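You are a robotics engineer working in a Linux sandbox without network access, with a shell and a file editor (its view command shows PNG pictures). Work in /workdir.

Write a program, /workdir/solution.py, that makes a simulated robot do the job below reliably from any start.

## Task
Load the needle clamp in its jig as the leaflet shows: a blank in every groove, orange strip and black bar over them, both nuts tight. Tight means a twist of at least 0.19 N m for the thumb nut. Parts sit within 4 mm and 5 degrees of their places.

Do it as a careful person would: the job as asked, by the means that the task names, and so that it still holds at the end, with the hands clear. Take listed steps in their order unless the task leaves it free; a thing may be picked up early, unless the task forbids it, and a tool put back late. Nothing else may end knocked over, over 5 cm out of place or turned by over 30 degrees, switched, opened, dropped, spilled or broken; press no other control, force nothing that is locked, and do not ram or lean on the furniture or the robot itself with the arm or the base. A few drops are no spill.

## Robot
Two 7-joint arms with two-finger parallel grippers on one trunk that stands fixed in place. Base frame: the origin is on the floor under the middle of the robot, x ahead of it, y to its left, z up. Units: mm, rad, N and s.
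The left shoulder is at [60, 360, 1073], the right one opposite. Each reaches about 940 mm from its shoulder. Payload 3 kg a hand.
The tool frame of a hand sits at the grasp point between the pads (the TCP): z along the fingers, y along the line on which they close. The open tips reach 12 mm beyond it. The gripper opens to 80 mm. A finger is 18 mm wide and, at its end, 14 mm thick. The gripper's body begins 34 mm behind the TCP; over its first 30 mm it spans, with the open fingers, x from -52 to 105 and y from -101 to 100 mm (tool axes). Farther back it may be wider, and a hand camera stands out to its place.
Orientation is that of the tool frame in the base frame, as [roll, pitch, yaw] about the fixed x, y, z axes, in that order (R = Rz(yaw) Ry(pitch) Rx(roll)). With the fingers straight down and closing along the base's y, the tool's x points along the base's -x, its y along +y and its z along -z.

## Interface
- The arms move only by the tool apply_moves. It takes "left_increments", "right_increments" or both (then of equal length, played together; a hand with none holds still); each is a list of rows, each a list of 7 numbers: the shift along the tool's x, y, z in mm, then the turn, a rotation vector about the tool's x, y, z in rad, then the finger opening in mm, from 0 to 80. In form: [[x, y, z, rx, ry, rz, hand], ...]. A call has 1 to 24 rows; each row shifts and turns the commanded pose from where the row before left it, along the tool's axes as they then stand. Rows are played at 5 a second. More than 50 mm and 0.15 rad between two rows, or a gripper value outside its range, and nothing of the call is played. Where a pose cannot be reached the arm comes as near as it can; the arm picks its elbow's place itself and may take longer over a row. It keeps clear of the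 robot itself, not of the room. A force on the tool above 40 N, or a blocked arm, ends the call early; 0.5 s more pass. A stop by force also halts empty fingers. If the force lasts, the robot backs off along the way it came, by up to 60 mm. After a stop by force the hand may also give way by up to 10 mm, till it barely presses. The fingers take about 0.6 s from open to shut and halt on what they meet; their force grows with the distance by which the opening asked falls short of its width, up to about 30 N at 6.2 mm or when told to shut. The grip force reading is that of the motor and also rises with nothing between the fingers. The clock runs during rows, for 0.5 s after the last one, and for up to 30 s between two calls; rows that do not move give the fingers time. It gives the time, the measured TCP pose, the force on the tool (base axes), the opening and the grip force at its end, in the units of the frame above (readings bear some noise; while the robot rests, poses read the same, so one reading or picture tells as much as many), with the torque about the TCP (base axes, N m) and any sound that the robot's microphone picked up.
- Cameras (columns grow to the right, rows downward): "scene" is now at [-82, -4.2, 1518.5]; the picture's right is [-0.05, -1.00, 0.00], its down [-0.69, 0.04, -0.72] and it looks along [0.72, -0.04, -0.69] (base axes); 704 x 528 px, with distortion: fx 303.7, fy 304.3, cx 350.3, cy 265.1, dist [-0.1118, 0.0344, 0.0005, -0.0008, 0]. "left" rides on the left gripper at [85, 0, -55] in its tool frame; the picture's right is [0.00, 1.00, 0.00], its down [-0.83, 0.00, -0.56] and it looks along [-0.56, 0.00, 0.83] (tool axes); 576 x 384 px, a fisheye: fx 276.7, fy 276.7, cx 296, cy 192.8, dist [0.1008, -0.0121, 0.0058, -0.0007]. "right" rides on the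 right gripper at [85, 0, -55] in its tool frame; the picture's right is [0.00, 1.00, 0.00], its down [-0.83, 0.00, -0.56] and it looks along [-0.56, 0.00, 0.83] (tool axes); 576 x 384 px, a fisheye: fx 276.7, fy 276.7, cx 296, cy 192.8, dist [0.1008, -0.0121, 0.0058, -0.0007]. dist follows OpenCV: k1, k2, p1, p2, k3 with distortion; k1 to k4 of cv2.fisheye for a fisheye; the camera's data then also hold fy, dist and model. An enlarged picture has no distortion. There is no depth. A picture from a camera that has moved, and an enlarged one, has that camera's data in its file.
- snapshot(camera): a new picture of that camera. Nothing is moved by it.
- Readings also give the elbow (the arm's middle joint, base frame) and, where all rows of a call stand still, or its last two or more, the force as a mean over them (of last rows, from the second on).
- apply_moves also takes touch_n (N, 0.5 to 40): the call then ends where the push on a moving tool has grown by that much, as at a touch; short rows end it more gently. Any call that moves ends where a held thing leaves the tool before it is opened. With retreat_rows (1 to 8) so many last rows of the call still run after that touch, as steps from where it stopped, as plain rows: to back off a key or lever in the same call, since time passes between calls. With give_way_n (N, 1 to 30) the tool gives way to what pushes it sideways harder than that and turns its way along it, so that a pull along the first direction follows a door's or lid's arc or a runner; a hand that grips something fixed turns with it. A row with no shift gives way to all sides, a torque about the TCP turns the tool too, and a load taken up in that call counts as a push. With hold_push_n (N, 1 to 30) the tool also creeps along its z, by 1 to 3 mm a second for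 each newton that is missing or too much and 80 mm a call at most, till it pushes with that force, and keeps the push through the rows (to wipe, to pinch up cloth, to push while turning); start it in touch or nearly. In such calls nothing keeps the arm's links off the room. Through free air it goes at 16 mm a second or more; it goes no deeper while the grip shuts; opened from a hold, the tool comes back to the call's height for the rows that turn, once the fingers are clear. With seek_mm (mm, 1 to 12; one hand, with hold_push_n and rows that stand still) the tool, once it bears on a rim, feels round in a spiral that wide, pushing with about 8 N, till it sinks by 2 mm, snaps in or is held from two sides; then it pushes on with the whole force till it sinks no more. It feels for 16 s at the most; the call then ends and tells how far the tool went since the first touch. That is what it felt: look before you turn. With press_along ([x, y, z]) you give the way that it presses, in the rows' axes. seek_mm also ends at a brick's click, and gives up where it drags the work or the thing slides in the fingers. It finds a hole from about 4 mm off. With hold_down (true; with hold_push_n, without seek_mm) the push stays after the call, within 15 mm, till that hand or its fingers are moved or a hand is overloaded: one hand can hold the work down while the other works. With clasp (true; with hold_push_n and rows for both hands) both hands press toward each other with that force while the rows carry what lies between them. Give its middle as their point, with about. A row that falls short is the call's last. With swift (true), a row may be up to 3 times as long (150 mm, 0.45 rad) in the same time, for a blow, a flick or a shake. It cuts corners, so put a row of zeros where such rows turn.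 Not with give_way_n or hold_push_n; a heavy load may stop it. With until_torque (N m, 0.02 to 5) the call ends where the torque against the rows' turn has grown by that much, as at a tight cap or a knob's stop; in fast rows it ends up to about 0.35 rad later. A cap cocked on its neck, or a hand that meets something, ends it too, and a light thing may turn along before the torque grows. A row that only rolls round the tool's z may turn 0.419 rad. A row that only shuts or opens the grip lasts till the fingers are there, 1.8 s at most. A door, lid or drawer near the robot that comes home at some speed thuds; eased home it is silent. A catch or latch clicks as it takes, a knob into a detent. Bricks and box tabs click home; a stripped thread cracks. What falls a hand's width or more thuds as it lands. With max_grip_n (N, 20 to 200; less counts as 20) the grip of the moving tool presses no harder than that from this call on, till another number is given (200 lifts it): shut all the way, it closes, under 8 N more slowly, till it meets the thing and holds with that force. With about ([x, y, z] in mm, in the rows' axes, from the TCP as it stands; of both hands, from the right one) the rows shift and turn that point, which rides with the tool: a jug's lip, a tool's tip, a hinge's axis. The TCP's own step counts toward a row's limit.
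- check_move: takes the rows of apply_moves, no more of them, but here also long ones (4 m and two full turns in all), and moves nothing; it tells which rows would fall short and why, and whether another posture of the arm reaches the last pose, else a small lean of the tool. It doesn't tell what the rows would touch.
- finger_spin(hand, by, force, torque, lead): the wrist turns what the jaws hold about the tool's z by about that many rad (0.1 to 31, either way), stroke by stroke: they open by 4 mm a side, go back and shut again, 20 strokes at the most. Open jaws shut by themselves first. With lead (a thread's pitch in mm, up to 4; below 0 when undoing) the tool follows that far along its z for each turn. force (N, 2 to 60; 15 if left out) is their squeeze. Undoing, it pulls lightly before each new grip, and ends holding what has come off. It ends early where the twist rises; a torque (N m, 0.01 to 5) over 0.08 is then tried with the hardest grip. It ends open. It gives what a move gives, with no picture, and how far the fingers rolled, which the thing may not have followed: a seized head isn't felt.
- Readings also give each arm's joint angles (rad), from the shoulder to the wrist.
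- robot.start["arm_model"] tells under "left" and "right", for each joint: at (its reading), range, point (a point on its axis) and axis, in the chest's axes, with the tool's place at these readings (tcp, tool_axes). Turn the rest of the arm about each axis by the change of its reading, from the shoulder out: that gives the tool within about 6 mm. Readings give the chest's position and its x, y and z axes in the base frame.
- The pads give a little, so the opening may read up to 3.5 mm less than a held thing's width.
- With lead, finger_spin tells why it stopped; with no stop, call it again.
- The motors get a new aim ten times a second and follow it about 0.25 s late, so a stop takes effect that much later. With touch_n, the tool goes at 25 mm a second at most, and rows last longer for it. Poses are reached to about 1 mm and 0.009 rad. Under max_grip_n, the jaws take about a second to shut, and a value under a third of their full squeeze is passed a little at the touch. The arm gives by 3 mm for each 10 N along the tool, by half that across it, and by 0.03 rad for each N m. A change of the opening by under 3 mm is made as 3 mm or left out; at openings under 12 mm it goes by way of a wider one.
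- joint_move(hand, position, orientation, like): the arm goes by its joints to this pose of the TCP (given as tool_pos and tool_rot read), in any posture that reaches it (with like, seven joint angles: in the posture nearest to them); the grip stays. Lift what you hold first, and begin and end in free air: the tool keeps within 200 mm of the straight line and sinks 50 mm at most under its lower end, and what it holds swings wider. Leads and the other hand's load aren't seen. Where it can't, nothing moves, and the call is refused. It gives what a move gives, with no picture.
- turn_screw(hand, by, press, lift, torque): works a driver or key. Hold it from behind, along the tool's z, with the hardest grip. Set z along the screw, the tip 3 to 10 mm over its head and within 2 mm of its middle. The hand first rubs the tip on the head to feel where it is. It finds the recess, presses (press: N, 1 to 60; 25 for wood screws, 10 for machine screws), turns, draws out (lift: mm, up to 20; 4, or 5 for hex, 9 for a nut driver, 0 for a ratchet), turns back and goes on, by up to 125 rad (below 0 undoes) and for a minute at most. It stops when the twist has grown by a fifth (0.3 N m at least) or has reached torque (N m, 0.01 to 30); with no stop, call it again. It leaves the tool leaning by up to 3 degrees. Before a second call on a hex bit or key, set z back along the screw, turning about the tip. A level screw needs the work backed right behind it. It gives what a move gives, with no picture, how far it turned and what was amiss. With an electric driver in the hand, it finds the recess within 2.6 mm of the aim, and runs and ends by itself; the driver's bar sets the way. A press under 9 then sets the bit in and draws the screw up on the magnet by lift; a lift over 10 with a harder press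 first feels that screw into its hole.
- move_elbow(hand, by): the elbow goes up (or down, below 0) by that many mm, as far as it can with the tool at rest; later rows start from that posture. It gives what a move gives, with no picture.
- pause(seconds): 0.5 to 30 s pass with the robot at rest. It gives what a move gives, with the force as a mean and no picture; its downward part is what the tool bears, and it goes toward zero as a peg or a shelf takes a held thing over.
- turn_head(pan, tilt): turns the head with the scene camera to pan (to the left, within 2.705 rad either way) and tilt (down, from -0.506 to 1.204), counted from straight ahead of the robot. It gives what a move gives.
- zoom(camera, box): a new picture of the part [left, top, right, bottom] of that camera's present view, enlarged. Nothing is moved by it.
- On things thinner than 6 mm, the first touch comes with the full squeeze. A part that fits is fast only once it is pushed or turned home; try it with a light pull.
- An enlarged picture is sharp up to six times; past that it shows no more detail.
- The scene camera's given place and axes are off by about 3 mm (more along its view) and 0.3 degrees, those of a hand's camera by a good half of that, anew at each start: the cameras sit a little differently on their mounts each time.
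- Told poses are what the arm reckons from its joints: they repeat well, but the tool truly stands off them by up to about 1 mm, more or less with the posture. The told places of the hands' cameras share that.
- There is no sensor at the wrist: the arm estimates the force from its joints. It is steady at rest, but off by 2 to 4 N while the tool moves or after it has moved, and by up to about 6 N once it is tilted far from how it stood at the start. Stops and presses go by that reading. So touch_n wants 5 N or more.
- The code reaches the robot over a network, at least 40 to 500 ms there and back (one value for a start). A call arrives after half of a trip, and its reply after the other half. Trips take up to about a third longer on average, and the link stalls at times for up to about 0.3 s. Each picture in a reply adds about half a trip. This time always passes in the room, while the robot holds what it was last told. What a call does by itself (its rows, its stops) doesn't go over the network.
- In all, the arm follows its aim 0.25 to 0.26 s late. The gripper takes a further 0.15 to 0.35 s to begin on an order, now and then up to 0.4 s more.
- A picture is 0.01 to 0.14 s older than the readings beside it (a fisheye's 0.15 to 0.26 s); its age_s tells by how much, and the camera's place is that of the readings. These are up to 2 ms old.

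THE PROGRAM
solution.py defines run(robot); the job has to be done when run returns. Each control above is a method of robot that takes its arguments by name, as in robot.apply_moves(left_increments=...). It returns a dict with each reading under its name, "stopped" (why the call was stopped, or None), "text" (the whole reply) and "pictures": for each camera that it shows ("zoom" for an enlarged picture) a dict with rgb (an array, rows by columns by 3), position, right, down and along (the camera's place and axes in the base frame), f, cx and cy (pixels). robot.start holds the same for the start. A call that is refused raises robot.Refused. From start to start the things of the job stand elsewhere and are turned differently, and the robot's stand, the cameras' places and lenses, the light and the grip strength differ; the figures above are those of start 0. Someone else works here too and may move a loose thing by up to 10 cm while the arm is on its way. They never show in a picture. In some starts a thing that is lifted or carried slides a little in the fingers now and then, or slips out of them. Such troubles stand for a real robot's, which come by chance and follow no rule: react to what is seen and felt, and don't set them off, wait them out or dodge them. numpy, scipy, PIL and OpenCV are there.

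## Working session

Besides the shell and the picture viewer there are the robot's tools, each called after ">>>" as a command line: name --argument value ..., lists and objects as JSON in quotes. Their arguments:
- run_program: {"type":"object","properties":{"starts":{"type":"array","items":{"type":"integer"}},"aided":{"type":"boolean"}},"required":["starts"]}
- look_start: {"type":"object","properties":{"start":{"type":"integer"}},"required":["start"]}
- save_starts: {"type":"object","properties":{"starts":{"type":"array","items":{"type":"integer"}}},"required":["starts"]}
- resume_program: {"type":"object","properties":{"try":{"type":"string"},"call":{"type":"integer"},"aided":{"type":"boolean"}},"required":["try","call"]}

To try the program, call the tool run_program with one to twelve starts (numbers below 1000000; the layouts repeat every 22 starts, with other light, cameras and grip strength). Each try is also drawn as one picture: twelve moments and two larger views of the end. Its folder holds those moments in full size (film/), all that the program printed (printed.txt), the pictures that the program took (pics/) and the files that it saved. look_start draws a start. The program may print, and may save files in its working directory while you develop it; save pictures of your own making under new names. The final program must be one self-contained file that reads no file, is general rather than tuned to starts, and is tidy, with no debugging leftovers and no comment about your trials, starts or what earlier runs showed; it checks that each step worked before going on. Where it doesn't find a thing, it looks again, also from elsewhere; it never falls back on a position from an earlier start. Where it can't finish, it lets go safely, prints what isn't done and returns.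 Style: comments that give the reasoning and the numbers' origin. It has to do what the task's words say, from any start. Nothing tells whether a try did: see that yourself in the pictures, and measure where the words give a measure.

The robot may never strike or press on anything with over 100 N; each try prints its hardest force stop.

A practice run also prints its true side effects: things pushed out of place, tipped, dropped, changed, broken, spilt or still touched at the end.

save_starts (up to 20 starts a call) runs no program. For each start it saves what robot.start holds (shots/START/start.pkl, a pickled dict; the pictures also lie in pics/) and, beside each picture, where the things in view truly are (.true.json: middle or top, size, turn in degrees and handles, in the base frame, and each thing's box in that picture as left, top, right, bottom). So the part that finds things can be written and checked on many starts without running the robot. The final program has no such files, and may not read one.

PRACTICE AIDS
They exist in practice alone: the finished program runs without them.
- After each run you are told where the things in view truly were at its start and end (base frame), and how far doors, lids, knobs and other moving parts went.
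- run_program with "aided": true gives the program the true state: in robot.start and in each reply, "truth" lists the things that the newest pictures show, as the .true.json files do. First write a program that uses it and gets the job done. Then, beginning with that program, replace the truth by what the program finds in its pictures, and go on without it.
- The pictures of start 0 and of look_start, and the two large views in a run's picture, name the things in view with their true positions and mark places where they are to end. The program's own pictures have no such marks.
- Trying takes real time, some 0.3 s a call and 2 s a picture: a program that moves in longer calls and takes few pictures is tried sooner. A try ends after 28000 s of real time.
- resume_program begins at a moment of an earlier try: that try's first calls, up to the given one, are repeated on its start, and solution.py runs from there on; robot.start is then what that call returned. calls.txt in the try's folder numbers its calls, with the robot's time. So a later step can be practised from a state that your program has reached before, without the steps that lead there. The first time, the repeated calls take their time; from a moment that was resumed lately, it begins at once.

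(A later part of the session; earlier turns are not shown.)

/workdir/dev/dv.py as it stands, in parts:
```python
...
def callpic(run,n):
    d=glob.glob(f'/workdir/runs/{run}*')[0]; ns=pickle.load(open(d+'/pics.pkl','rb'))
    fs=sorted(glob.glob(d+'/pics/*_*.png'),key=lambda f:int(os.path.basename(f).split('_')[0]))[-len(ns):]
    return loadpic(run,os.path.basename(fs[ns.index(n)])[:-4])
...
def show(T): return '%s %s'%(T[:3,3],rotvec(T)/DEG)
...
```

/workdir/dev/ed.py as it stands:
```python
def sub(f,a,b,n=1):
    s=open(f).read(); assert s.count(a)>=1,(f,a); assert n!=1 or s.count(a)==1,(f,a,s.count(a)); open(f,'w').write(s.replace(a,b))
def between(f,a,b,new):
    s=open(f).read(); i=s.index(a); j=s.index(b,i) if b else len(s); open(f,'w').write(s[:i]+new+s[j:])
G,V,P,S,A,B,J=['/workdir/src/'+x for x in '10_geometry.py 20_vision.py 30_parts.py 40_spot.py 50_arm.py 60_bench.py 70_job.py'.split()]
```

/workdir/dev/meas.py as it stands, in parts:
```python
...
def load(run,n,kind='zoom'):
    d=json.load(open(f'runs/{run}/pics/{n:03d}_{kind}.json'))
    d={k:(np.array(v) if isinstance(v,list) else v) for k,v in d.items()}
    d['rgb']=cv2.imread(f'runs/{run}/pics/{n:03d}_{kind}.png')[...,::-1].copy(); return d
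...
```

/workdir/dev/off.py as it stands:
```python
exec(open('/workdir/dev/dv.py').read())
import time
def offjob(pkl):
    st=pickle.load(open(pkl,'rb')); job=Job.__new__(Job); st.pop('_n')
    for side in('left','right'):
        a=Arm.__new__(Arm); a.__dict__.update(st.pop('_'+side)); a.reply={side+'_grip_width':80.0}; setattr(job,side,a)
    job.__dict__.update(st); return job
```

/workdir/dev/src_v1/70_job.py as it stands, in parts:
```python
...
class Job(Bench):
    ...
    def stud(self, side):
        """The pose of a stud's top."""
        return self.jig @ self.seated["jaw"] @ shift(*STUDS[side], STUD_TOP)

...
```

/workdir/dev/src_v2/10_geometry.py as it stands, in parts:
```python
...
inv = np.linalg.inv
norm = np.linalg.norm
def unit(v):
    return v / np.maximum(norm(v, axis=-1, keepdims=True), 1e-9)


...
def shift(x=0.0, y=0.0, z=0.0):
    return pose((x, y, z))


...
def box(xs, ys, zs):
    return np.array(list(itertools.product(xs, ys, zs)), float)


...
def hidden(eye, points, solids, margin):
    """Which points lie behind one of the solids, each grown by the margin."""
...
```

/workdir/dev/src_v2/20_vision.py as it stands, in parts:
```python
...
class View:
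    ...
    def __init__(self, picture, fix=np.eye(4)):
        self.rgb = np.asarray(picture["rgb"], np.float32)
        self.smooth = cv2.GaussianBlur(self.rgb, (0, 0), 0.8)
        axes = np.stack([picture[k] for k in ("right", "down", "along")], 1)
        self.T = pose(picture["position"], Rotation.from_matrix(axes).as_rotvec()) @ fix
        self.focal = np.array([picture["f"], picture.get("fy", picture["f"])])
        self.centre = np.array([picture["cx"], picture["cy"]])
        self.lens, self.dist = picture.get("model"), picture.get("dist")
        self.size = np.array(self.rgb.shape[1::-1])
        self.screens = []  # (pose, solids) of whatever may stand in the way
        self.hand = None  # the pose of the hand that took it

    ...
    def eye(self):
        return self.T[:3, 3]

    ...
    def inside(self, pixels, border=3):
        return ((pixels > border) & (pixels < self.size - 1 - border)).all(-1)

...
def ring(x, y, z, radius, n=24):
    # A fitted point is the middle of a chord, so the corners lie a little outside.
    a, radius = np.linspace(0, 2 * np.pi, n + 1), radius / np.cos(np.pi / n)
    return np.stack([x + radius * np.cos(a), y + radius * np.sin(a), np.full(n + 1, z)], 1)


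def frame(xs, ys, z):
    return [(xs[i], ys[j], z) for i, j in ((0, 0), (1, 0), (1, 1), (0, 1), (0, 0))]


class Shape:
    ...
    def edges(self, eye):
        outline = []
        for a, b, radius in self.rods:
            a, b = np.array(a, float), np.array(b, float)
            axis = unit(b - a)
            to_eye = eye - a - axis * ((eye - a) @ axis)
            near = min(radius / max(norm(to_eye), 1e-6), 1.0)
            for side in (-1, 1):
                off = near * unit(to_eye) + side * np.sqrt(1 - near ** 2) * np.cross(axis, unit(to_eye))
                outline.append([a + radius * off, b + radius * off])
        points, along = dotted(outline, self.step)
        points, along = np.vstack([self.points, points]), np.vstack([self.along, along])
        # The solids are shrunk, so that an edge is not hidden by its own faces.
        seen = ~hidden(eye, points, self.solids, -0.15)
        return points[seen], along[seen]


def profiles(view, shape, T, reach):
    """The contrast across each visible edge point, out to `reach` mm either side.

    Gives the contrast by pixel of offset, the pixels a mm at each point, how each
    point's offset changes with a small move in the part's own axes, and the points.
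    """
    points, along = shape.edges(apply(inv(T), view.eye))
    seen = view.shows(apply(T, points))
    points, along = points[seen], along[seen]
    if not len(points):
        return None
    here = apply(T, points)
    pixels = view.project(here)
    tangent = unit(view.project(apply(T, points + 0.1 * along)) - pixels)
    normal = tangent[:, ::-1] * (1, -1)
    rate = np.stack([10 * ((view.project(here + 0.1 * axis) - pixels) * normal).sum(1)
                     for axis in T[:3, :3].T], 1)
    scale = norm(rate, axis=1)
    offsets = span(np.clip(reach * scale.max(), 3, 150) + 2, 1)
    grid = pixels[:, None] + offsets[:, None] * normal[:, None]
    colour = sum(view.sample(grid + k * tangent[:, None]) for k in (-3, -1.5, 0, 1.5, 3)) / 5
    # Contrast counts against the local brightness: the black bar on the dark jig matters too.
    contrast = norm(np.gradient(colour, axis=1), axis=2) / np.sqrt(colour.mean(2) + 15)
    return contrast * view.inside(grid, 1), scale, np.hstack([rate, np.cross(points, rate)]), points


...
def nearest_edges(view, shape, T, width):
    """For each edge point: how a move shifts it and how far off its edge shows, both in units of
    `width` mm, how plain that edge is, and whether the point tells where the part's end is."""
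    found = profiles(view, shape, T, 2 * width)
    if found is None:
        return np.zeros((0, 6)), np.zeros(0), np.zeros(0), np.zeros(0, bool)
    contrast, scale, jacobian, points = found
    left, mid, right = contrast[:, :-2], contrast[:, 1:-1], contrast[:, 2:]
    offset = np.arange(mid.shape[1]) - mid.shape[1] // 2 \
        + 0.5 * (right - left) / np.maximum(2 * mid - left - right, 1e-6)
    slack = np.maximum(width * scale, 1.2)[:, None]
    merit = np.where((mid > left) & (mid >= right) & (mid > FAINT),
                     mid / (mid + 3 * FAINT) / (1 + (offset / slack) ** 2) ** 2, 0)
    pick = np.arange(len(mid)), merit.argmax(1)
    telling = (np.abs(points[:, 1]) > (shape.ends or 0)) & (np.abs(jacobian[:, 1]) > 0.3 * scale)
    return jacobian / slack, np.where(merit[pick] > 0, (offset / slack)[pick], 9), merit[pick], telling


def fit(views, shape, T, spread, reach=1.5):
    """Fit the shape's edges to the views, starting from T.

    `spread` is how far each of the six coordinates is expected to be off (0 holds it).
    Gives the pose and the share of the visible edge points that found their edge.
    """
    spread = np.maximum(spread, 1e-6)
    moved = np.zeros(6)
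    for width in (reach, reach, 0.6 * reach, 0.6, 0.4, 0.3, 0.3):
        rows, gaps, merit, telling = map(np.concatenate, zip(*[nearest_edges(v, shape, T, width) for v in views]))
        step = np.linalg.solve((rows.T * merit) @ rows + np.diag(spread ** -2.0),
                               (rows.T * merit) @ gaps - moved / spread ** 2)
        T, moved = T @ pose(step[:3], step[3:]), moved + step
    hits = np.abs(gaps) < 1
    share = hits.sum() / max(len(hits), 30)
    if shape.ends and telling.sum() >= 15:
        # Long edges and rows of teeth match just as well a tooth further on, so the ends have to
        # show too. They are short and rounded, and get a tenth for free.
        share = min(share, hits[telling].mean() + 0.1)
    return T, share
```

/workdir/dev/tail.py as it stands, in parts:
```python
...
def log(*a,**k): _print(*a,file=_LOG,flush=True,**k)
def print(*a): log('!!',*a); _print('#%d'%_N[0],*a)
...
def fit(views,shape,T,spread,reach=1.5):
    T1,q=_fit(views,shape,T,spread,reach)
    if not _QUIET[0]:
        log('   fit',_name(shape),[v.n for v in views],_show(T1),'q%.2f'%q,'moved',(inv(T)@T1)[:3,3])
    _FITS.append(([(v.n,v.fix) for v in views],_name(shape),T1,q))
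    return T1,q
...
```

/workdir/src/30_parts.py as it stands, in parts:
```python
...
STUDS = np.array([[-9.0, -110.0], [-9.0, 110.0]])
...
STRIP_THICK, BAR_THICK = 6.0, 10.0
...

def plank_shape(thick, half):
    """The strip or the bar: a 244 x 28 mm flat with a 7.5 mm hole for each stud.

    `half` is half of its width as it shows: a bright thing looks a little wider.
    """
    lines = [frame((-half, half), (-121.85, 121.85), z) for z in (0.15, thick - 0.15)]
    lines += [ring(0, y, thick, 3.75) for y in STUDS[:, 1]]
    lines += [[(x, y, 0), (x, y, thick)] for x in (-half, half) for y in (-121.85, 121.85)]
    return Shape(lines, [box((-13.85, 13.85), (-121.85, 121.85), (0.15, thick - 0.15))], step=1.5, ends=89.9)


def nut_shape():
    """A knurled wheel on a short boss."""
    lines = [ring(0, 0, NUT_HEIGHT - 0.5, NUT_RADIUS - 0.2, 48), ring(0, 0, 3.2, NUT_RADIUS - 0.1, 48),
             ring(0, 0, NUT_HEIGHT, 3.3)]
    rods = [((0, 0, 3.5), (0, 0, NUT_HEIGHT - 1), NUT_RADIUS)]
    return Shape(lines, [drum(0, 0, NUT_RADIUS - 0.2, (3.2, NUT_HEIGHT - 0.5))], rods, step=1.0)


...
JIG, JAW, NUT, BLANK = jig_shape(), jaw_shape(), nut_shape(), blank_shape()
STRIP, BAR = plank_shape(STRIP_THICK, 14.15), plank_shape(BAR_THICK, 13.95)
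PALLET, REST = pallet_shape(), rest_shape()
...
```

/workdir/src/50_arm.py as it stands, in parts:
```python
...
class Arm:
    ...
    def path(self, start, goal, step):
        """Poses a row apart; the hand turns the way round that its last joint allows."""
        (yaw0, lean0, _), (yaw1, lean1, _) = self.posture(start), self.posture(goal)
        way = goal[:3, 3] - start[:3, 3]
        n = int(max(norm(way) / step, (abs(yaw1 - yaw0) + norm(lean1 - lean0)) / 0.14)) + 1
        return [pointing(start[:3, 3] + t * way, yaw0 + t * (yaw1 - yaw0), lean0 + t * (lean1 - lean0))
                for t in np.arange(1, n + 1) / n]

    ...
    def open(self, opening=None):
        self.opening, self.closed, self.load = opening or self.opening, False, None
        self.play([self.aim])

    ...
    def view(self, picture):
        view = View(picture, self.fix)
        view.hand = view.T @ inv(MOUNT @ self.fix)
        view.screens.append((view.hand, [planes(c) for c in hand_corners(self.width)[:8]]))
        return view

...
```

View /workdir/pics/m.png

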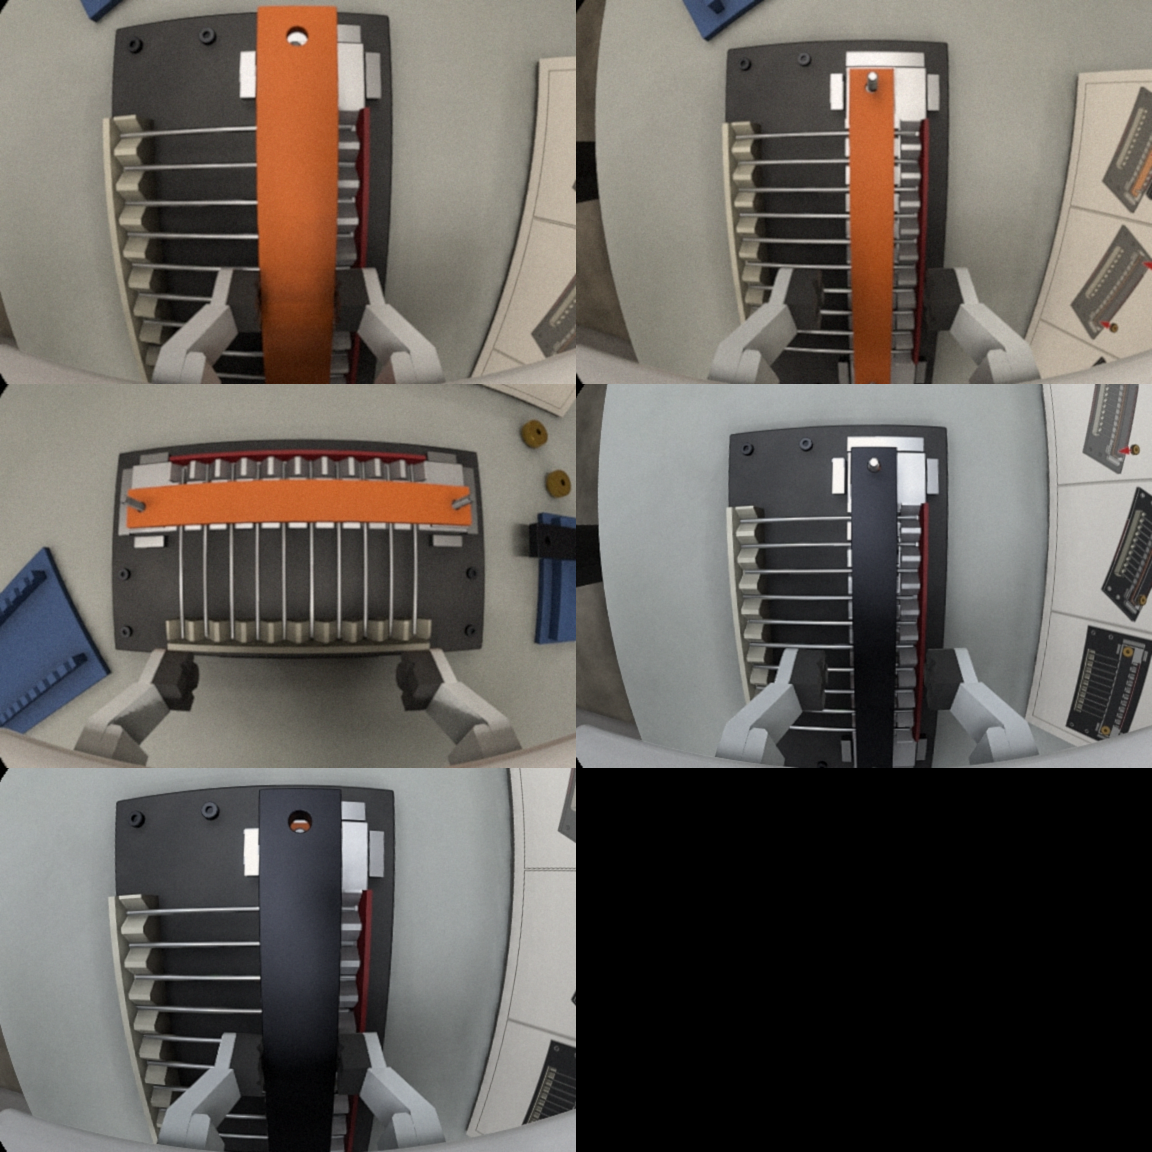

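```bash
cd /workdir; python - <<'E'
exec(open('dev/ed.py').read())
sub(V,'''        self.size = np.array(self.rgb.shape[1::-1])
''','''        self.size = np.array(self.rgb.shape[1::-1])
        self.bright = np.percentile(self.smooth[::4, ::4], 90)
''')
sub(V,'''        # The solids are shrunk, so that an edge is not hidden by its own faces.
        seen = ~hidden(eye, points, self.solids, -0.15)
        return points[seen], along[seen]
''','''        seen = self.visible(eye, points)
        return points[seen], along[seen]

    def visible(self, eye, points):
        # The solids are shrunk, so that an edge is not hidden by its own faces.
        return ~hidden(eye, points, self.solids, -0.15)

    def could_be(self, view, points, rate, colour, change):
        """Which changes of colour across the edge points could be this part's edges."""
        return True
''')
sub(V,'''    contrast = norm(np.gradient(colour, axis=1), axis=2) / np.sqrt(colour.mean(2) + 15)
    return contrast * view.inside(grid, 1), scale, np.hstack([rate, np.cross(points, rate)]), points
''','''    change = np.gradient(colour, axis=1)
    contrast = norm(change, axis=2) / np.sqrt(colour.mean(2) + 15)
    contrast *= view.inside(grid, 1) & shape.could_be(view, points, rate, colour, change)
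    return contrast, scale, np.hstack([rate, np.cross(points, rate)]), points
''')
sub(V,'''how plain that edge is, and whether the point tells where the part's end is."""''','''how plain that edge is, and which end of the part it tells of (-1, 1, or 0 for none)."""''')
sub(V,'np.zeros(0), np.zeros(0, bool)','np.zeros(0), np.zeros(0)')
sub(V,'''    telling = (np.abs(points[:, 1]) > (shape.ends or 0)) & (np.abs(jacobian[:, 1]) > 0.3 * scale)
    return jacobian / slack, np.where(merit[pick] > 0, (offset / slack)[pick], 9), merit[pick], telling
''','''    end = np.sign(points[:, 1]) * (np.abs(points[:, 1]) > (shape.ends or np.inf)) * (np.abs(jacobian[:, 1]) > 0.3 * scale)
    return jacobian / slack, np.where(merit[pick] > 0, (offset / slack)[pick], 9), merit[pick], end
''')
sub(V,'rows, gaps, merit, telling = map','rows, gaps, merit, end = map')
between(V,'    share = hits.sum()',None,'''    # Long edges and rows of teeth match just as well a tooth further on, so each end that is in
    # view has to match too. The ends are short and rounded, and get a tenth for free.
    shares = [hits[end == side].mean() + 0.1 for side in (-1, 1) if (end == side).sum() >= 15]
    return T, min(shares + [hits.sum() / max(len(hits), 30)])


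''')
between(P,'def plank_shape','def nut_shape','''class Plank(Shape):
    """The strip or the bar: a 244 x 28 mm flat with a 7.5 mm hole for each stud.

    On the jaw there are other edges all round it. Its own are told by their `tint`:
    the way that the colour changes from outside to inside.
    """

    def __init__(self, thick, half, tint):
        lines = [frame((-half, half), (-121.85, 121.85), z) for z in (0.15, thick - 0.15)]
        lines += [ring(0, y, z, 3.75) for y in STUDS[:, 1] for z in (0.15, thick)]
        super().__init__(lines, [box((-13.85, 13.85), (-121.85, 121.85), (0.15, thick - 0.15))], step=1.5, ends=89.9)
        self.thick, self.tint = thick, unit(np.array(tint))

    @staticmethod
    def from_hole(points):
        return (points - np.outer(np.sign(points[:, 1]), STUDS[1, 1] * Y)) * (1, 1, 0)

    def visible(self, eye, points):
        on_top = eye + (points - eye) * (self.thick - eye[2]) / (points[:, 2:] - eye[2])
        return super().visible(eye, points) | (norm(self.from_hole(on_top), axis=1) < 3.5)

    def could_be(self, view, points, rate, colour, change):
        inward = np.where(norm(self.from_hole(points), axis=1)[:, None] < 5, self.from_hole(points),
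                          np.clip(points, -108 * Y, 108 * Y) - points * (1, 1, 0))
        change = change * np.sign((rate * inward).sum(1))[:, None, None]
        # A sheen can make the black bar lighter than the dark jig, so dim edges pass either way.
        return (unit(change) @ self.tint > 0.25) | (colour.max(2) < 0.35 * view.bright) & (self.tint < 0).all()


''')
sub(P,'plank_shape(STRIP_THICK, 14.15), plank_shape(BAR_THICK, 13.95)','Plank(STRIP_THICK, 14.05, (1, 0, -1)), Plank(BAR_THICK, 13.95, (-1, -1, -1))')
E
cat > dev/t2.py <<'E'
exec(open('/workdir/dev/off.py').read())
import re
# re-fit all plank fits that were good or were seat checks
for d in sorted(glob.glob('/workdir/runs/02[04]*')):
    run=os.path.basename(d); F=pickle.load(open(d+'/fits.pkl','rb')); done=set()
    L=open(d+'/log.txt').read()
    for i,(vs,nm,T,q) in enumerate(F):
        n,fix=vs[0]
        if nm not in('STRIP','BAR') or (n,nm) in done: continue
        check=i>0 and F[i-1][1]=='shape' and F[i-1][0][0][0]==n
        held=i+1<len(F) and F[i+1][1]=='shape' and F[i+1][0][0][0]==n
        if not(check or held): continue
        done.add((n,nm)); sh=globals()[nm]
        arm=Arm.__new__(Arm); arm.side='right'; arm.fix=fix; arm.reply={'right_grip_width':39 if check else 27}
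        v=arm.view(callpic(run,n))
        if check:
            jig=F[i-1][2]; seat=jig@shift(x=-9,z=15.2+6*(nm=='BAR'))
            v.screens.append((jig,JAW.solids))
            T1,q1=fit([v],sh,seat,[1,1,0,0,0,0.01],1.5); T2,q2=fit([v],sh,T1,[1,1,2,.02,.02,0.01],1.0)
            print(run,n,nm,'seat old %.2f'%q,'held-z',(inv(seat)@T1)[:2,3],'%.2f'%q1,'free',show(inv(seat)@T2),'%.2f'%q2)
        else:
            T1,q1=fit([v],sh,T,[1, 3, 2, 0.04, 0.03, 0.01],2.0)
            print(run,n,nm,'   held old %.2f'%q,show(inv(T)@T1),'%.2f'%q1)
E
python dev/t2.py; grep -c "9.0}.*stopped" runs/0[12]*/log.txt | grep -v ":0"
```

```text
020_start2 228 STRIP    held old 0.99 [ 0.01  0.53 -1.51] [ 0.26 -0.01  0.02] 0.94
020_start2 230 STRIP    held old 0.97 [ 0.01  0.82 -1.35] [-0.07 -0.11 -0.  ] 0.90
020_start2 235 STRIP seat old 0.89 held-z [-0.59  1.53] 1.00 free [-0.58  2.03 -1.96] [ 0.3  -0.01 -0.02] 1.00
020_start2 243 BAR    held old 1.00 [ 0.06  0.45 -1.23] [0.24 0.11 0.02] 1.00
020_start2 248 BAR seat old 0.97 held-z [-0.04  1.25] 0.98 free [-0.07  1.53 -2.48] [ 1.13  0.06 -0.27] 0.98
020_start22 219 STRIP    held old 0.98 [-0.    0.66 -1.53] [ 0.15 -0.13 -0.  ] 0.94
020_start22 221 STRIP    held old 0.99 [-0.01  0.65 -1.45] [0.11 0.04 0.01] 0.94
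020_start22 226 STRIP seat old 0.73 held-z [-0.38  0.28] 1.00 free [-0.38  0.74 -1.02] [-0.28 -0.   -0.26] 1.00
020_start22 234 BAR    held old 0.98 [ 0.05  0.42 -1.1 ] [0.21 0.   0.02] 0.99
020_start22 236 BAR    held old 0.98 [ 0.05  0.41 -0.96] [ 0.14 -0.04  0.02] 0.99
020_start22 241 BAR seat old 0.94 held-z [-0.1   0.02] 0.98 free [-0.15  0.4  -2.22] [ 0.65 -0.01  0.07] 0.95
024_start25 191 STRIP    held old 0.99 [ 0.  -0.3  0.6] [-0.   -0.04  0.  ] 0.94
024_start25 193 STRIP    held old 0.98 [ 0.01 -0.18  0.8 ] [-0.18 -0.03  0.01] 0.94
024_start25 198 STRIP seat old 0.79 held-z [-0.77  1.25] 0.97 free [-0.8   2.08 -0.44] [-0.9   0.03 -0.33] 0.96
024_start25 206 BAR    held old 0.95 [-0.02 -0.07 -0.01] [0.13 0.06 0.02] 0.94
024_start25 208 BAR    held old 0.97 [-0.03 -0.1   0.26] [ 0.02 -0.02  0.02] 0.97
024_start25 213 BAR seat old 0.92 held-z [-0.13  0.17] 0.97 free [-0.27  0.71 -3.42] [ 1.12  0.06 -0.16] 0.97
024_start26 186 STRIP    held old 1.00 [ 0.   -0.31  0.65] [-0.01 -0.07  0.  ] 0.94
024_start26 188 STRIP    held old 0.99 [-0.   -0.28  0.7 ] [-0.07 -0.05 -0.  ] 0.94
024_start26 193 STRIP seat old 0.79 held-z [-0.38  0.06] 0.44 free [-0.38 -0.17 -0.98] [-0.75  0.06 -0.14] 0.76
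024_start26 201 BAR    held old 0.95 [ 0.05 -0.01 -0.26] [ 0.32 -0.23  0.03] 0.98
024_start26 203 BAR    held old 0.96 [ 0.02 -0.03 -0.01] [ 0.17 -0.29  0.01] 0.98
024_start26 208 BAR seat old 0.84 held-z [0.35 0.82] 0.97 free [ 0.27  1.53 -3.45] [0.82 0.09 0.08] 0.99
024_start26 226 BAR    held old 0.94 [ 0.07  0.13 -0.36] [ 0.05 -0.04  0.01] 0.95
024_start26 228 BAR    held old 0.67 [-0.03 -0.96  0.25] [0.16 0.06 0.03] 0.47
024_start26 230 BAR    held old 0.67 [-0.04  0.02  0.22] [-0.11  0.17  0.  ] 0.50
024_start26 232 BAR    held old 0.67 [-0.02 -0.11  0.14] [0.04 0.1  0.01] 0.50
024_start26 236 BAR    held old 0.96 [ 0.03 -0.22  0.24] [ 0.12 -0.4   0.03] 0.98
024_start26 238 BAR    held old 0.70 [-0.06 -0.72  0.12] [0.35 0.35 0.04] 0.85
024_start26 243 BAR seat old 0.69 held-z [0.55 0.03] 0.96 free [ 0.49  0.61 -3.6 ] [ 0.9   0.11 -0.05] 0.94
024_start3 191 STRIP    held old 0.99 [-0.01 -0.25  0.6 ] [-0.05 -0.   -0.01] 0.90
024_start3 196 STRIP seat old 0.49 held-z [-0.21 -0.65] 0.89 free [-0.2   0.23 -2.2 ] [-0.52 -0.04  0.27] 0.98
024_start3 291 STRIP    held old 0.60 [-0.   -0.    0.45] [ 0.24 -0.01  0.01] 0.10
024_start3 293 STRIP    held old 0.77 [ 0.   -0.    0.53] [ 0.17 -0.    0.  ] 0.10
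024_start3 295 STRIP    held old 0.72 [-0.   -0.    0.78] [-0.07 -0.01  0.  ] 0.10
024_start3 299 STRIP    held old 0.64 [-0.01 -0.    0.79] [-0.1  -0.02 -0.  ] 0.10
024_start3 303 STRIP    held old 0.66 [-0.01 -0.    0.85] [-0.15 -0.02 -0.01] 0.10
024_start8 193 STRIP    held old 0.99 [ 0.01 -0.28  0.6 ] [-0.    0.04  0.  ] 0.89
024_start8 195 STRIP    held old 0.98 [ 0.01 -0.24  0.74] [-0.11 -0.01  0.  ] 0.81
024_start8 200 STRIP seat old 0.62 held-z [ 0.48 -0.87] 0.96 free [ 0.47 -0.24 -1.77] [-0.34  0.02  0.18] 0.99
024_start8 208 BAR    held old 0.93 [-0.08 -0.69  0.25] [0.93 0.14 0.1 ] 0.93
024_start8 210 BAR    held old 0.92 [-0.1  -0.6   0.39] [0.71 0.21 0.08] 0.94
024_start8 212 BAR    held old 0.92 [-0.11 -0.6   0.46] [0.65 0.32 0.07] 0.94
024_start8 214 BAR    held old 0.94 [-0.11 -0.59  0.36] [0.72 0.38 0.08] 0.94
024_start8 219 BAR seat old 0.87 held-z [0.05 0.75] 0.89 free [ 0.01  1.71 -3.68] [ 0.48 -0.05  0.34] 0.93
024_start9 191 STRIP    held old 0.99 [-0.01 -0.28  0.57] [ 0.01 -0.11 -0.01] 0.86
024_start9 193 STRIP    held old 0.99 [-0.01 -0.26  0.71] [-0.06  0.   -0.  ] 0.85
024_start9 198 STRIP seat old 1.00 held-z [0.14 0.1 ] 0.99 free [ 0.14  0.54 -1.4 ] [-0.44  0.04  0.3 ] 0.99
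024_start9 206 BAR    held old 0.97 [-0.03 -0.11  0.  ] [0.18 0.04 0.02] 0.96
024_start9 208 BAR    held old 0.97 [-0.05 -0.16  0.24] [0.1  0.01 0.02] 0.96
024_start9 213 BAR seat old 0.84 held-z [0.07 0.47] 0.97 free [ 0.01  1.1  -2.8 ] [ 0.49 -0.17  0.38] 0.96
runs/024_start25/log.txt:1
runs/024_start26/log.txt:2
runs/024_start3/log.txt:2
runs/024_start8/log.txt:1
```

```bash
cd /workdir; for s in 8 25; do echo == $s; grep -B9 -A3 "9.0}.*stopped" runs/024_start$s/log.txt | cut -c1-135 | sed 's/ q \[.*//' ; done;  sed -n '/checkpoint install_bar/,/#219/p' runs/024_start8/log.txt | cut -c1-135 | sed 's/ q \[.*//' | head -32
```

```text
== 8
   fit JAW [37] [816.36 -49.02 763.97] [-2.13 -0.81 -0.34] q0.69 moved [-0.38 -0.09 -1.45]
   fit JAW [37] [816.78 -48.78 762.03] [-0.39 -0.59  0.06] q0.90 moved [0.04 0.15 0.61]
   fit JIG [37] [816.71 -48.88 751.15] [ 0.02 -0.03 -0.02] q0.85 moved [ 0.05 -0.33  0.61]
   see_held [-8.95  0.04 18.26] [112.01 111.86  26.65]
#38 t78 apply_ r rows2  -> [816.9 -50.3 785.5] w51.8 g26 F[ 0.2 -1.4 -4.7] 
   fit JAW [39] [816.58 -49.44 766.28] [ 0.12 -0.6   0.09] q0.88 moved [ 0.01  0.   -0.01]
   fit JIG [39] [816.55 -49.45 751.21] [ 0.   -0.09 -0.03] q0.83 moved [-0.16 -0.57  0.06]
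   see_held [-8.95  0.05 18.27] [112.02 111.84  26.6 ]
#40 t80 apply_ r rows2  -> [816.9 -50.4 785.4] w51.8 g26 F[ 0.3 -1.4 -4.8] 
#41 t84 apply_ r rows13 {'touch_n': 9.0} -> [816.4 -49.8 770.7] w51.8 g26 F[-1.2 -2.9 -3.2] stopped in row 13 (right hand): the force o
#42 t85 apply_ r rows1  -> [816.6 -49.6 771.1] w62.9 g0 F[ 0.1 -1.5  0.4] 
#43 t86 apply_ r rows3  -> [816.4 -49.6 840.8] w62.9 g0 F[ 1.9 -2.2  0.3] 
   fit JIG [44] [816.69 -49.1  751.43] [-0.12 -0.41 -0.03] q0.92 moved [ 0.14 -0.15  0.23]
== 25
#32 t63 apply_ r rows3  -> [ 599.6 -356.   780. ] w63.2 g0 F[ 0.8 -0.7  1.2] 
#33 t67 apply_ r rows17 {'touch_n': 7.0} -> [ 599.8 -357.   756.9] w63.2 g0 F[ 0.5 -0.7  1. ] 
#34 t69 apply_ r rows1  -> [ 599.6 -357.   757. ] w52.0 g27 F[-1.2 -0.7  0.9] 
#35 t71 apply_ r rows5  -> [ 600.  -356.3  769. ] w52.0 g26 F[ 0.  -0.8 -5.1] 
#36 t74 apply_ r rows15  -> [816.9 -50.6 782.1] w52.0 g27 F[ 1.1 -0.1 -5.2] 
   fit JAW [37] [817.96 -49.73 766.32] [-0.13 -0.77  0.02] q0.93 moved [ 0.14 -0.53  0.02]
   fit JIG [37] [817.91 -49.5  751.73] [ 0.15 -0.   -0.  ] q0.88 moved [-0.4  -0.47 -0.5 ]
   see_held [-7.33  0.14 15.54] [112.17 111.76  26.24]
#38 t76 apply_ r rows2  -> [817.5 -50.6 782.7] w52.0 g26 F[ 1.3  0.3 -4.5] 
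#39 t79 apply_ r rows13 {'touch_n': 9.0} -> [816.9 -50.1 768.1] w52.0 g27 F[-1.4  0.2 -4.5] stopped in row 12 (right hand): the force o
#40 t80 apply_ r rows1  -> [817.9 -50.6 768.7] w63.2 g0 F[ 0.  -0.1  0.2] 
#41 t81 apply_ r rows3  -> [817.3 -50.6 839.2] w63.2 g0 F[-0.1 -0.4  0.3] 
   fit JIG [42] [817.57 -49.38 751.94] [-0.07 -0.46  0.  ] q0.89 moved [-0.34 -0.37  0.21]
== checkpoint install_bar call 200 real 517 s
#201 t380 apply_ r rows9  -> [ 798.8 -352.5  870.8] w39.2 g0 F[ 1.5 -1.5 -0.9] 
   fit BAR [202] [ 799.08 -349.7   760.58] [0.13 0.01 0.94] q0.95 moved [-0.42  0.04 -0.07]
#203 t382 apply_ r rows3  -> [ 798.3 -335.6  798.4] w39.2 g0 F[-1.1 -0.1 -0.5] 
#204 t386 apply_ r rows17 {'touch_n': 7.0} -> [ 798.7 -336.2  775.2] w39.2 g0 F[-0.5  1.3 -0.7] 
#205 t387 apply_ r rows1  -> [ 798.6 -336.2  775.4] w27.7 g26 F[-0.9  1.1 -0.5] 
#206 t388 apply_ r rows5  -> [ 798.3 -335.8  787.3] w27.7 g26 F[ 0.9  0.8 -4.1] 
#207 t392 apply_ r rows12  -> [807.2 -36.1 814.2] w27.7 g26 F[-0.3 -1.1 -2.6] 
   fit BAR [208] [807.11 -49.66 797.55] [ 0.46 -0.65 -0.24] q0.93 moved [ 0.1   0.11 -1.8 ]
   fit shape [208] [816.23 -49.78 751.12] [-0.06 -0.29 -0.1 ] q0.87 moved [0.14 0.06 1.08]
   see_held [-20.62   0.1    9.53] [112.62 112.36  26.24]
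#209 t394 apply_ r rows2  -> [807.3 -34.9 816.7] w27.7 g26 F[ 0.9 -0.6 -1.5] 
   fit BAR [210] [807.47 -48.63 799.95] [ 0.2  -0.82  0.27] q0.92 moved [ 0.02 -0.09 -0.14]
   fit shape [210] [816.38 -49.63 751.12] [-0.03 -0.36 -0.12] q0.88 moved [ 0.15  0.15 -0.  ]
   see_held [-20.76   0.12   9.61] [112.73 112.37  25.84]
#211 t396 apply_ r rows2  -> [806.5 -35.5 816.4] w27.7 g26 F[ 0.9 -0.4 -1.1] 
   fit BAR [212] [806.14 -49.19 799.73] [ 0.3  -1.06 -0.21] q0.92 moved [ 0.04  0.   -0.09]
   fit shape [212] [816.44 -49.72 751.39] [-0.07 -0.43 -0.09] q0.87 moved [ 0.06 -0.09  0.27]
   see_held [-20.8    0.17   9.7 ] [112.75 112.26  25.52]
#213 t397 apply_ r rows2  -> [807.2 -35.5 817.2] w27.7 g26 F[ 0.7 -0.7 -1.4] 
   fit BAR [214] [807.12 -49.2  800.47] [-0.32 -1.3  -0.22] q0.94 moved [0.02 0.02 0.21]
   fit shape [214] [816.24 -49.73 751.04] [-0.05 -0.37 -0.1 ] q0.87 moved [ 0.29 -0.    1.15]
   see_held [-20.69   0.18   9.52] [112.6  112.02  25.38]
#215 t399 apply_ r rows2  -> [807.4 -35.4 816.5] w27.7 g26 F[ 1.5 -0.7 -0.8] 
#216 t404 apply_ r rows20 {'touch_n': 9.0} -> [807.2 -34.1 789.9] w27.7 g26 F[-0.8  0.  -0.3] 
#217 t405 apply_ r rows1  -> [807.3 -34.  790.2] w38.8 g0 F[-0.8 -0.9  0.9] 
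#218 t406 apply_ r rows3  -> [807.  -34.5 859.6] w38.8 g0 F[-0.6 -0.1  0.8] 
   fit shape [219] [816.45 -49.48 751.37] [ 0.13 -0.37 -0.09] q0.90 moved [0.71 0.25 0.33]
   fit BAR [219] [807.34 -47.76 768.85] [ 0.61 -0.44  0.25] q0.87 moved [ 0.23  1.06 -3.67]
== checkpoint fetch_nut_nut0 call 219 real 559 s
#220 t413 apply_ r rows24  -> [ 700.3 -147.6  830.4] w38.8 g0 F[-0.3 -1.3  0.9] 
#221 t418 apply_ r rows24  -> [ 797.5 -216.2  827.6] w38.8 g0 F[-0.2 -2.3  1.7] 
```

```bash
cd /workdir && wc -l src/*.py && cat src/10_geometry.py src/20_vision.py
```

```text
  120 src/10_geometry.py
  218 src/20_vision.py
  186 src/30_parts.py
  102 src/40_spot.py
  190 src/50_arm.py
  422 src/60_bench.py
  489 src/70_job.py
 1727 total
import copy
import functools
import itertools

import cv2
import numpy as np
from scipy.optimize import linprog
from scipy.spatial import ConvexHull
from scipy.spatial.transform import Rotation

# ---------------------------------------------------------------------------
# Geometry. A pose is a 4 x 4 matrix; lengths are mm, angles rad.
# ---------------------------------------------------------------------------

X, Y, Z = np.eye(3)
DEG = np.pi / 180
inv = np.linalg.inv
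norm = np.linalg.norm


def unit(v):
    return v / np.maximum(norm(v, axis=-1, keepdims=True), 1e-9)


def pose(place=(0, 0, 0), turn=(0, 0, 0)):
    """The pose with this place and this rotation vector."""
    T = np.eye(4)
    T[:3, :3] = Rotation.from_rotvec(np.asarray(turn, float)).as_matrix()
    T[:3, 3] = place
    return T


def shift(x=0.0, y=0.0, z=0.0):
    return pose((x, y, z))


def turn(axis, angle):
    return pose(turn=np.asarray(axis) * angle)


def apply(T, points):
    return np.asarray(points, float) @ T[:3, :3].T + T[:3, 3]


def rotvec(T):
    return Rotation.from_matrix(T[:3, :3]).as_rotvec()


def placed(T, place):
    """T's orientation at another place."""
    T = T.copy()
    T[:3, 3] = place
    return T


def heading(T):
    return np.arctan2(T[1, 0], T[0, 0])


def tilt(T):
    return np.arccos(np.clip(T[2, 2], -1, 1))


def flat(place, yaw=0.0):
    """The pose of a thing that lies level."""
    return pose(place, Z * yaw)


def level(T):
    return flat(T[:3, 3], heading(T))


def raised(T, by):
    return shift(z=by) @ T


def unrolled(T, up=Z):
    """T, rolled about its x axis till its z axis points up as far as it can."""
    return T @ turn(X, np.arctan2(-T[:3, 1] @ up, T[:3, 2] @ up))


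def wrap(angle, period=2 * np.pi):
    return (angle + period / 2) % period - period / 2


def span(limit, step):
    """Steps from -limit to limit, zero among them."""
    n = int(round(limit / step))
    return np.arange(-n, n + 1) * step


def box(xs, ys, zs):
    return np.array(list(itertools.product(xs, ys, zs)), float)


def drum(x, y, radius, zs):
    """The corners of an upright, twelve-sided cylinder."""
    return np.array([(x + radius * np.cos(a), y + radius * np.sin(a), z)
                     for a in np.arange(12) * np.pi / 6 for z in zs])


def planes(corners):
    """The faces of a convex solid, as rows (outward normal, offset)."""
    return np.unique(np.round(ConvexHull(corners).equations, 6), axis=0)


def hidden(eye, points, solids, margin):
    """Which points lie behind one of the solids, each grown by the margin."""
    rays = points - eye
    out = np.zeros(len(points), bool)
    for faces in solids:
        gap = faces[:, :3] @ eye + faces[:, 3] - margin
        rate = rays @ faces[:, :3].T
        at = -gap / np.where(np.abs(rate) < 1e-9, 1e-9, rate)
        enter = np.where(rate <= -1e-9, at, 0).max(1)
        leave = np.where(rate > -1e-9, at, 1).min(1)
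        out |= np.maximum(enter, 0) < np.minimum(leave, 1)
    return out


# ---------------------------------------------------------------------------
# Pictures, and fitting a part's edges to them.
# ---------------------------------------------------------------------------

class View:
    """A picture with its camera. `fix` is the correction of the camera's told pose."""

    def __init__(self, picture, fix=np.eye(4)):
        self.rgb = np.asarray(picture["rgb"], np.float32)
        self.smooth = cv2.GaussianBlur(self.rgb, (0, 0), 0.8)
        axes = np.stack([picture[k] for k in ("right", "down", "along")], 1)
        self.T = pose(picture["position"], Rotation.from_matrix(axes).as_rotvec()) @ fix
        self.focal = np.array([picture["f"], picture.get("fy", picture["f"])])
        self.centre = np.array([picture["cx"], picture["cy"]])
        self.lens, self.dist = picture.get("model"), picture.get("dist")
        self.size = np.array(self.rgb.shape[1::-1])
        self.bright = np.percentile(self.smooth[::4, ::4], 90)
        self.screens = []  # (pose, solids) of whatever may stand in the way
        self.hand = None  # the pose of the hand that took it

    @property
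    def eye(self):
        return self.T[:3, 3]

    def project(self, points):
        c = (np.asarray(points, float) - self.eye) @ self.T[:3, :3]
        k = self.dist
        if self.lens == "fisheye":
            a = np.arctan2(norm(c[..., :2], axis=-1), c[..., 2])[..., None]
            a = np.minimum(a, 1.6)
            xy = unit(c[..., :2]) * a * np.polyval([k[3], k[2], k[1], k[0], 1], a * a)
        else:
            xy = c[..., :2] / np.maximum(c[..., 2:], 1e-3)
            if self.lens:
                r2 = np.minimum((xy ** 2).sum(-1, keepdims=True), 4)
                p = np.array([k[3], k[2]])
                xy = xy * (np.polyval([k[4], k[1], k[0], 1], r2) + 2 * (xy @ p)[..., None]) + p * r2
        return self.centre + self.focal * xy

    def inside(self, pixels, border=3):
        return ((pixels > border) & (pixels < self.size - 1 - border)).all(-1)

    def shows(self, points):
        """Which points are in the picture and not behind a screen."""
        ok = self.inside(self.project(points))
        for T, solids in self.screens:
            back = inv(T)
            ok[ok] = ~hidden(apply(back, self.eye), apply(back, points[ok]), solids, 0.7)
        return ok

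    def sample(self, pixels):
        """The colours at a two-dimensional array of pixels."""
        return cv2.remap(self.smooth, pixels.astype(np.float32), None, cv2.INTER_LINEAR,
                         borderMode=cv2.BORDER_REPLICATE)


def dotted(lines, step):
    """Points every `step` along polylines, with their directions."""
    points, along = [np.zeros((0, 3))], [np.zeros((0, 3))]
    for line in lines:
        line = np.asarray(line, float)
        for a, b in zip(line, line[1:]):
            n = max(1, int(round(norm(b - a) / step)))
            points.append(a + np.outer((np.arange(n) + 0.5) / n, b - a))
            along.append(np.tile(unit(b - a), (n, 1)))
    return np.vstack(points), np.vstack(along)


def ring(x, y, z, radius, n=24):
    # A fitted point is the middle of a chord, so the corners lie a little outside.
    a, radius = np.linspace(0, 2 * np.pi, n + 1), radius / np.cos(np.pi / n)
    return np.stack([x + radius * np.cos(a), y + radius * np.sin(a), np.full(n + 1, z)], 1)


def frame(xs, ys, z):
    return [(xs[i], ys[j], z) for i, j in ((0, 0), (1, 0), (1, 1), (0, 1), (0, 0))]


class Shape:
    """A part: the edges that show in pictures, and convex solids that hide them.

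    `rods` (end, end, radius) are cylinders, whose outline depends on the eye.
    A long part's `ends` begin this far from its middle, along y.
    """

    def __init__(self, lines, solids, rods=(), step=2.0, ends=None):
        self.points, self.along = dotted(lines, step)
        self.rods, self.step, self.ends = rods, step, ends
        self.corners = list(solids)
        self.solids = [planes(s) for s in solids]

    def joined(self, other, T):
        """This shape with the other one fixed to it at T."""
        both = Shape([], self.corners + [apply(T, c) for c in other.corners],
                     list(self.rods) + [(*apply(T, [a, b]), r) for a, b, r in other.rods],
                     self.step, self.ends)
        both.points = np.vstack([self.points, apply(T, other.points)])
        both.along = np.vstack([self.along, other.along @ T[:3, :3].T])
        return both

    def edges(self, eye):
        outline = []
        for a, b, radius in self.rods:
            a, b = np.array(a, float), np.array(b, float)
            axis = unit(b - a)
            to_eye = eye - a - axis * ((eye - a) @ axis)
            near = min(radius / max(norm(to_eye), 1e-6), 1.0)
            for side in (-1, 1):
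                off = near * unit(to_eye) + side * np.sqrt(1 - near ** 2) * np.cross(axis, unit(to_eye))
                outline.append([a + radius * off, b + radius * off])
        points, along = dotted(outline, self.step)
        points, along = np.vstack([self.points, points]), np.vstack([self.along, along])
        seen = self.visible(eye, points)
        return points[seen], along[seen]

    def visible(self, eye, points):
        # The solids are shrunk, so that an edge is not hidden by its own faces.
        return ~hidden(eye, points, self.solids, -0.15)

    def could_be(self, view, points, rate, colour, change):
        """Which changes of colour across the edge points could be this part's edges."""
        return True


def profiles(view, shape, T, reach):
    """The contrast across each visible edge point, out to `reach` mm either side.

    Gives the contrast by pixel of offset, the pixels a mm at each point, how each
    point's offset changes with a small move in the part's own axes, and the points.
    """
    points, along = shape.edges(apply(inv(T), view.eye))
    seen = view.shows(apply(T, points))
    points, along = points[seen], along[seen]
    if not len(points):
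        return None
    here = apply(T, points)
    pixels = view.project(here)
    tangent = unit(view.project(apply(T, points + 0.1 * along)) - pixels)
    normal = tangent[:, ::-1] * (1, -1)
    rate = np.stack([10 * ((view.project(here + 0.1 * axis) - pixels) * normal).sum(1)
                     for axis in T[:3, :3].T], 1)
    scale = norm(rate, axis=1)
    offsets = span(np.clip(reach * scale.max(), 3, 150) + 2, 1)
    grid = pixels[:, None] + offsets[:, None] * normal[:, None]
    colour = sum(view.sample(grid + k * tangent[:, None]) for k in (-3, -1.5, 0, 1.5, 3)) / 5
    # Contrast counts against the local brightness: the black bar on the dark jig matters too.
    change = np.gradient(colour, axis=1)
    contrast = norm(change, axis=2) / np.sqrt(colour.mean(2) + 15)
    contrast *= view.inside(grid, 1) & shape.could_be(view, points, rate, colour, change)
    return contrast, scale, np.hstack([rate, np.cross(points, rate)]), points


FAINT = 0.3  # contrast that grain alone stays under


def search(views, shape, T, moves, blur):
    """The pose, out of T and these small moves (rows of six), that puts most edges on contrast."""
    reach = norm(moves[:, :3], axis=1).max() + norm(moves[:, 3:], axis=1).max() * 125
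    score = np.zeros(len(moves))
    for view in views:
        found = profiles(view, shape, T, reach)
        if found is None:
            continue
        contrast, scale, jacobian, _ = (a[::1 + len(a) // 500] for a in found)
        width = max(blur * np.median(scale), 1.0)
        merit = cv2.dilate(contrast / (contrast + 3 * FAINT), np.ones((1, 2 * int(width) + 1)))
        merit = cv2.GaussianBlur(merit, (2 * int(2 * width) + 1, 1), width)
        last = merit.shape[1] - 1
        for row, slope in zip(merit, jacobian):
            score += row[np.clip(np.rint(moves @ slope + last / 2), 0, last).astype(int)]
    best = moves[np.argmax(score)]
    return T @ pose(best[:3], best[3:])


def grid_moves(**axes):
    """All combinations of steps along x, y, z and about them (rx, ry, rz); each is (limit, step)."""
    spans = [span(*axes[name]) if name in axes else [0.0] for name in ("x", "y", "z", "rx", "ry", "rz")]
    return np.array(list(itertools.product(*spans)))


def nearest_edges(view, shape, T, width):
    """For each edge point: how a move shifts it and how far off its edge shows, both in units of
    `width` mm, how plain that edge is, and which end of the part it tells of (-1, 1, or 0 for none)."""
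    found = profiles(view, shape, T, 2 * width)
    if found is None:
        return np.zeros((0, 6)), np.zeros(0), np.zeros(0), np.zeros(0)
    contrast, scale, jacobian, points = found
    left, mid, right = contrast[:, :-2], contrast[:, 1:-1], contrast[:, 2:]
    offset = np.arange(mid.shape[1]) - mid.shape[1] // 2 \
        + 0.5 * (right - left) / np.maximum(2 * mid - left - right, 1e-6)
    slack = np.maximum(width * scale, 1.2)[:, None]
    merit = np.where((mid > left) & (mid >= right) & (mid > FAINT),
                     mid / (mid + 3 * FAINT) / (1 + (offset / slack) ** 2) ** 2, 0)
    pick = np.arange(len(mid)), merit.argmax(1)
    end = np.sign(points[:, 1]) * (np.abs(points[:, 1]) > (shape.ends or np.inf)) * (np.abs(jacobian[:, 1]) > 0.3 * scale)
    return jacobian / slack, np.where(merit[pick] > 0, (offset / slack)[pick], 9), merit[pick], end


def fit(views, shape, T, spread, reach=1.5):
    """Fit the shape's edges to the views, starting from T.

    `spread` is how far each of the six coordinates is expected to be off (0 holds it).
    Gives the pose and the share of the visible edge points that found their edge.
    """
    spread = np.maximum(spread, 1e-6)
    moved = np.zeros(6)
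    for width in (reach, reach, 0.6 * reach, 0.6, 0.4, 0.3, 0.3):
        rows, gaps, merit, end = map(np.concatenate, zip(*[nearest_edges(v, shape, T, width) for v in views]))
        step = np.linalg.solve((rows.T * merit) @ rows + np.diag(spread ** -2.0),
                               (rows.T * merit) @ gaps - moved / spread ** 2)
        T, moved = T @ pose(step[:3], step[3:]), moved + step
    hits = np.abs(gaps) < 1
    # Long edges and rows of teeth match just as well a tooth further on, so each end that is in
    # view has to match too. The ends are short and rounded, and get a tenth for free.
    shares = [hits[end == side].mean() + 0.1 for side in (-1, 1) if (end == side).sum() >= 15]
    return T, min(shares + [hits.sum() / max(len(hits), 30)])
```

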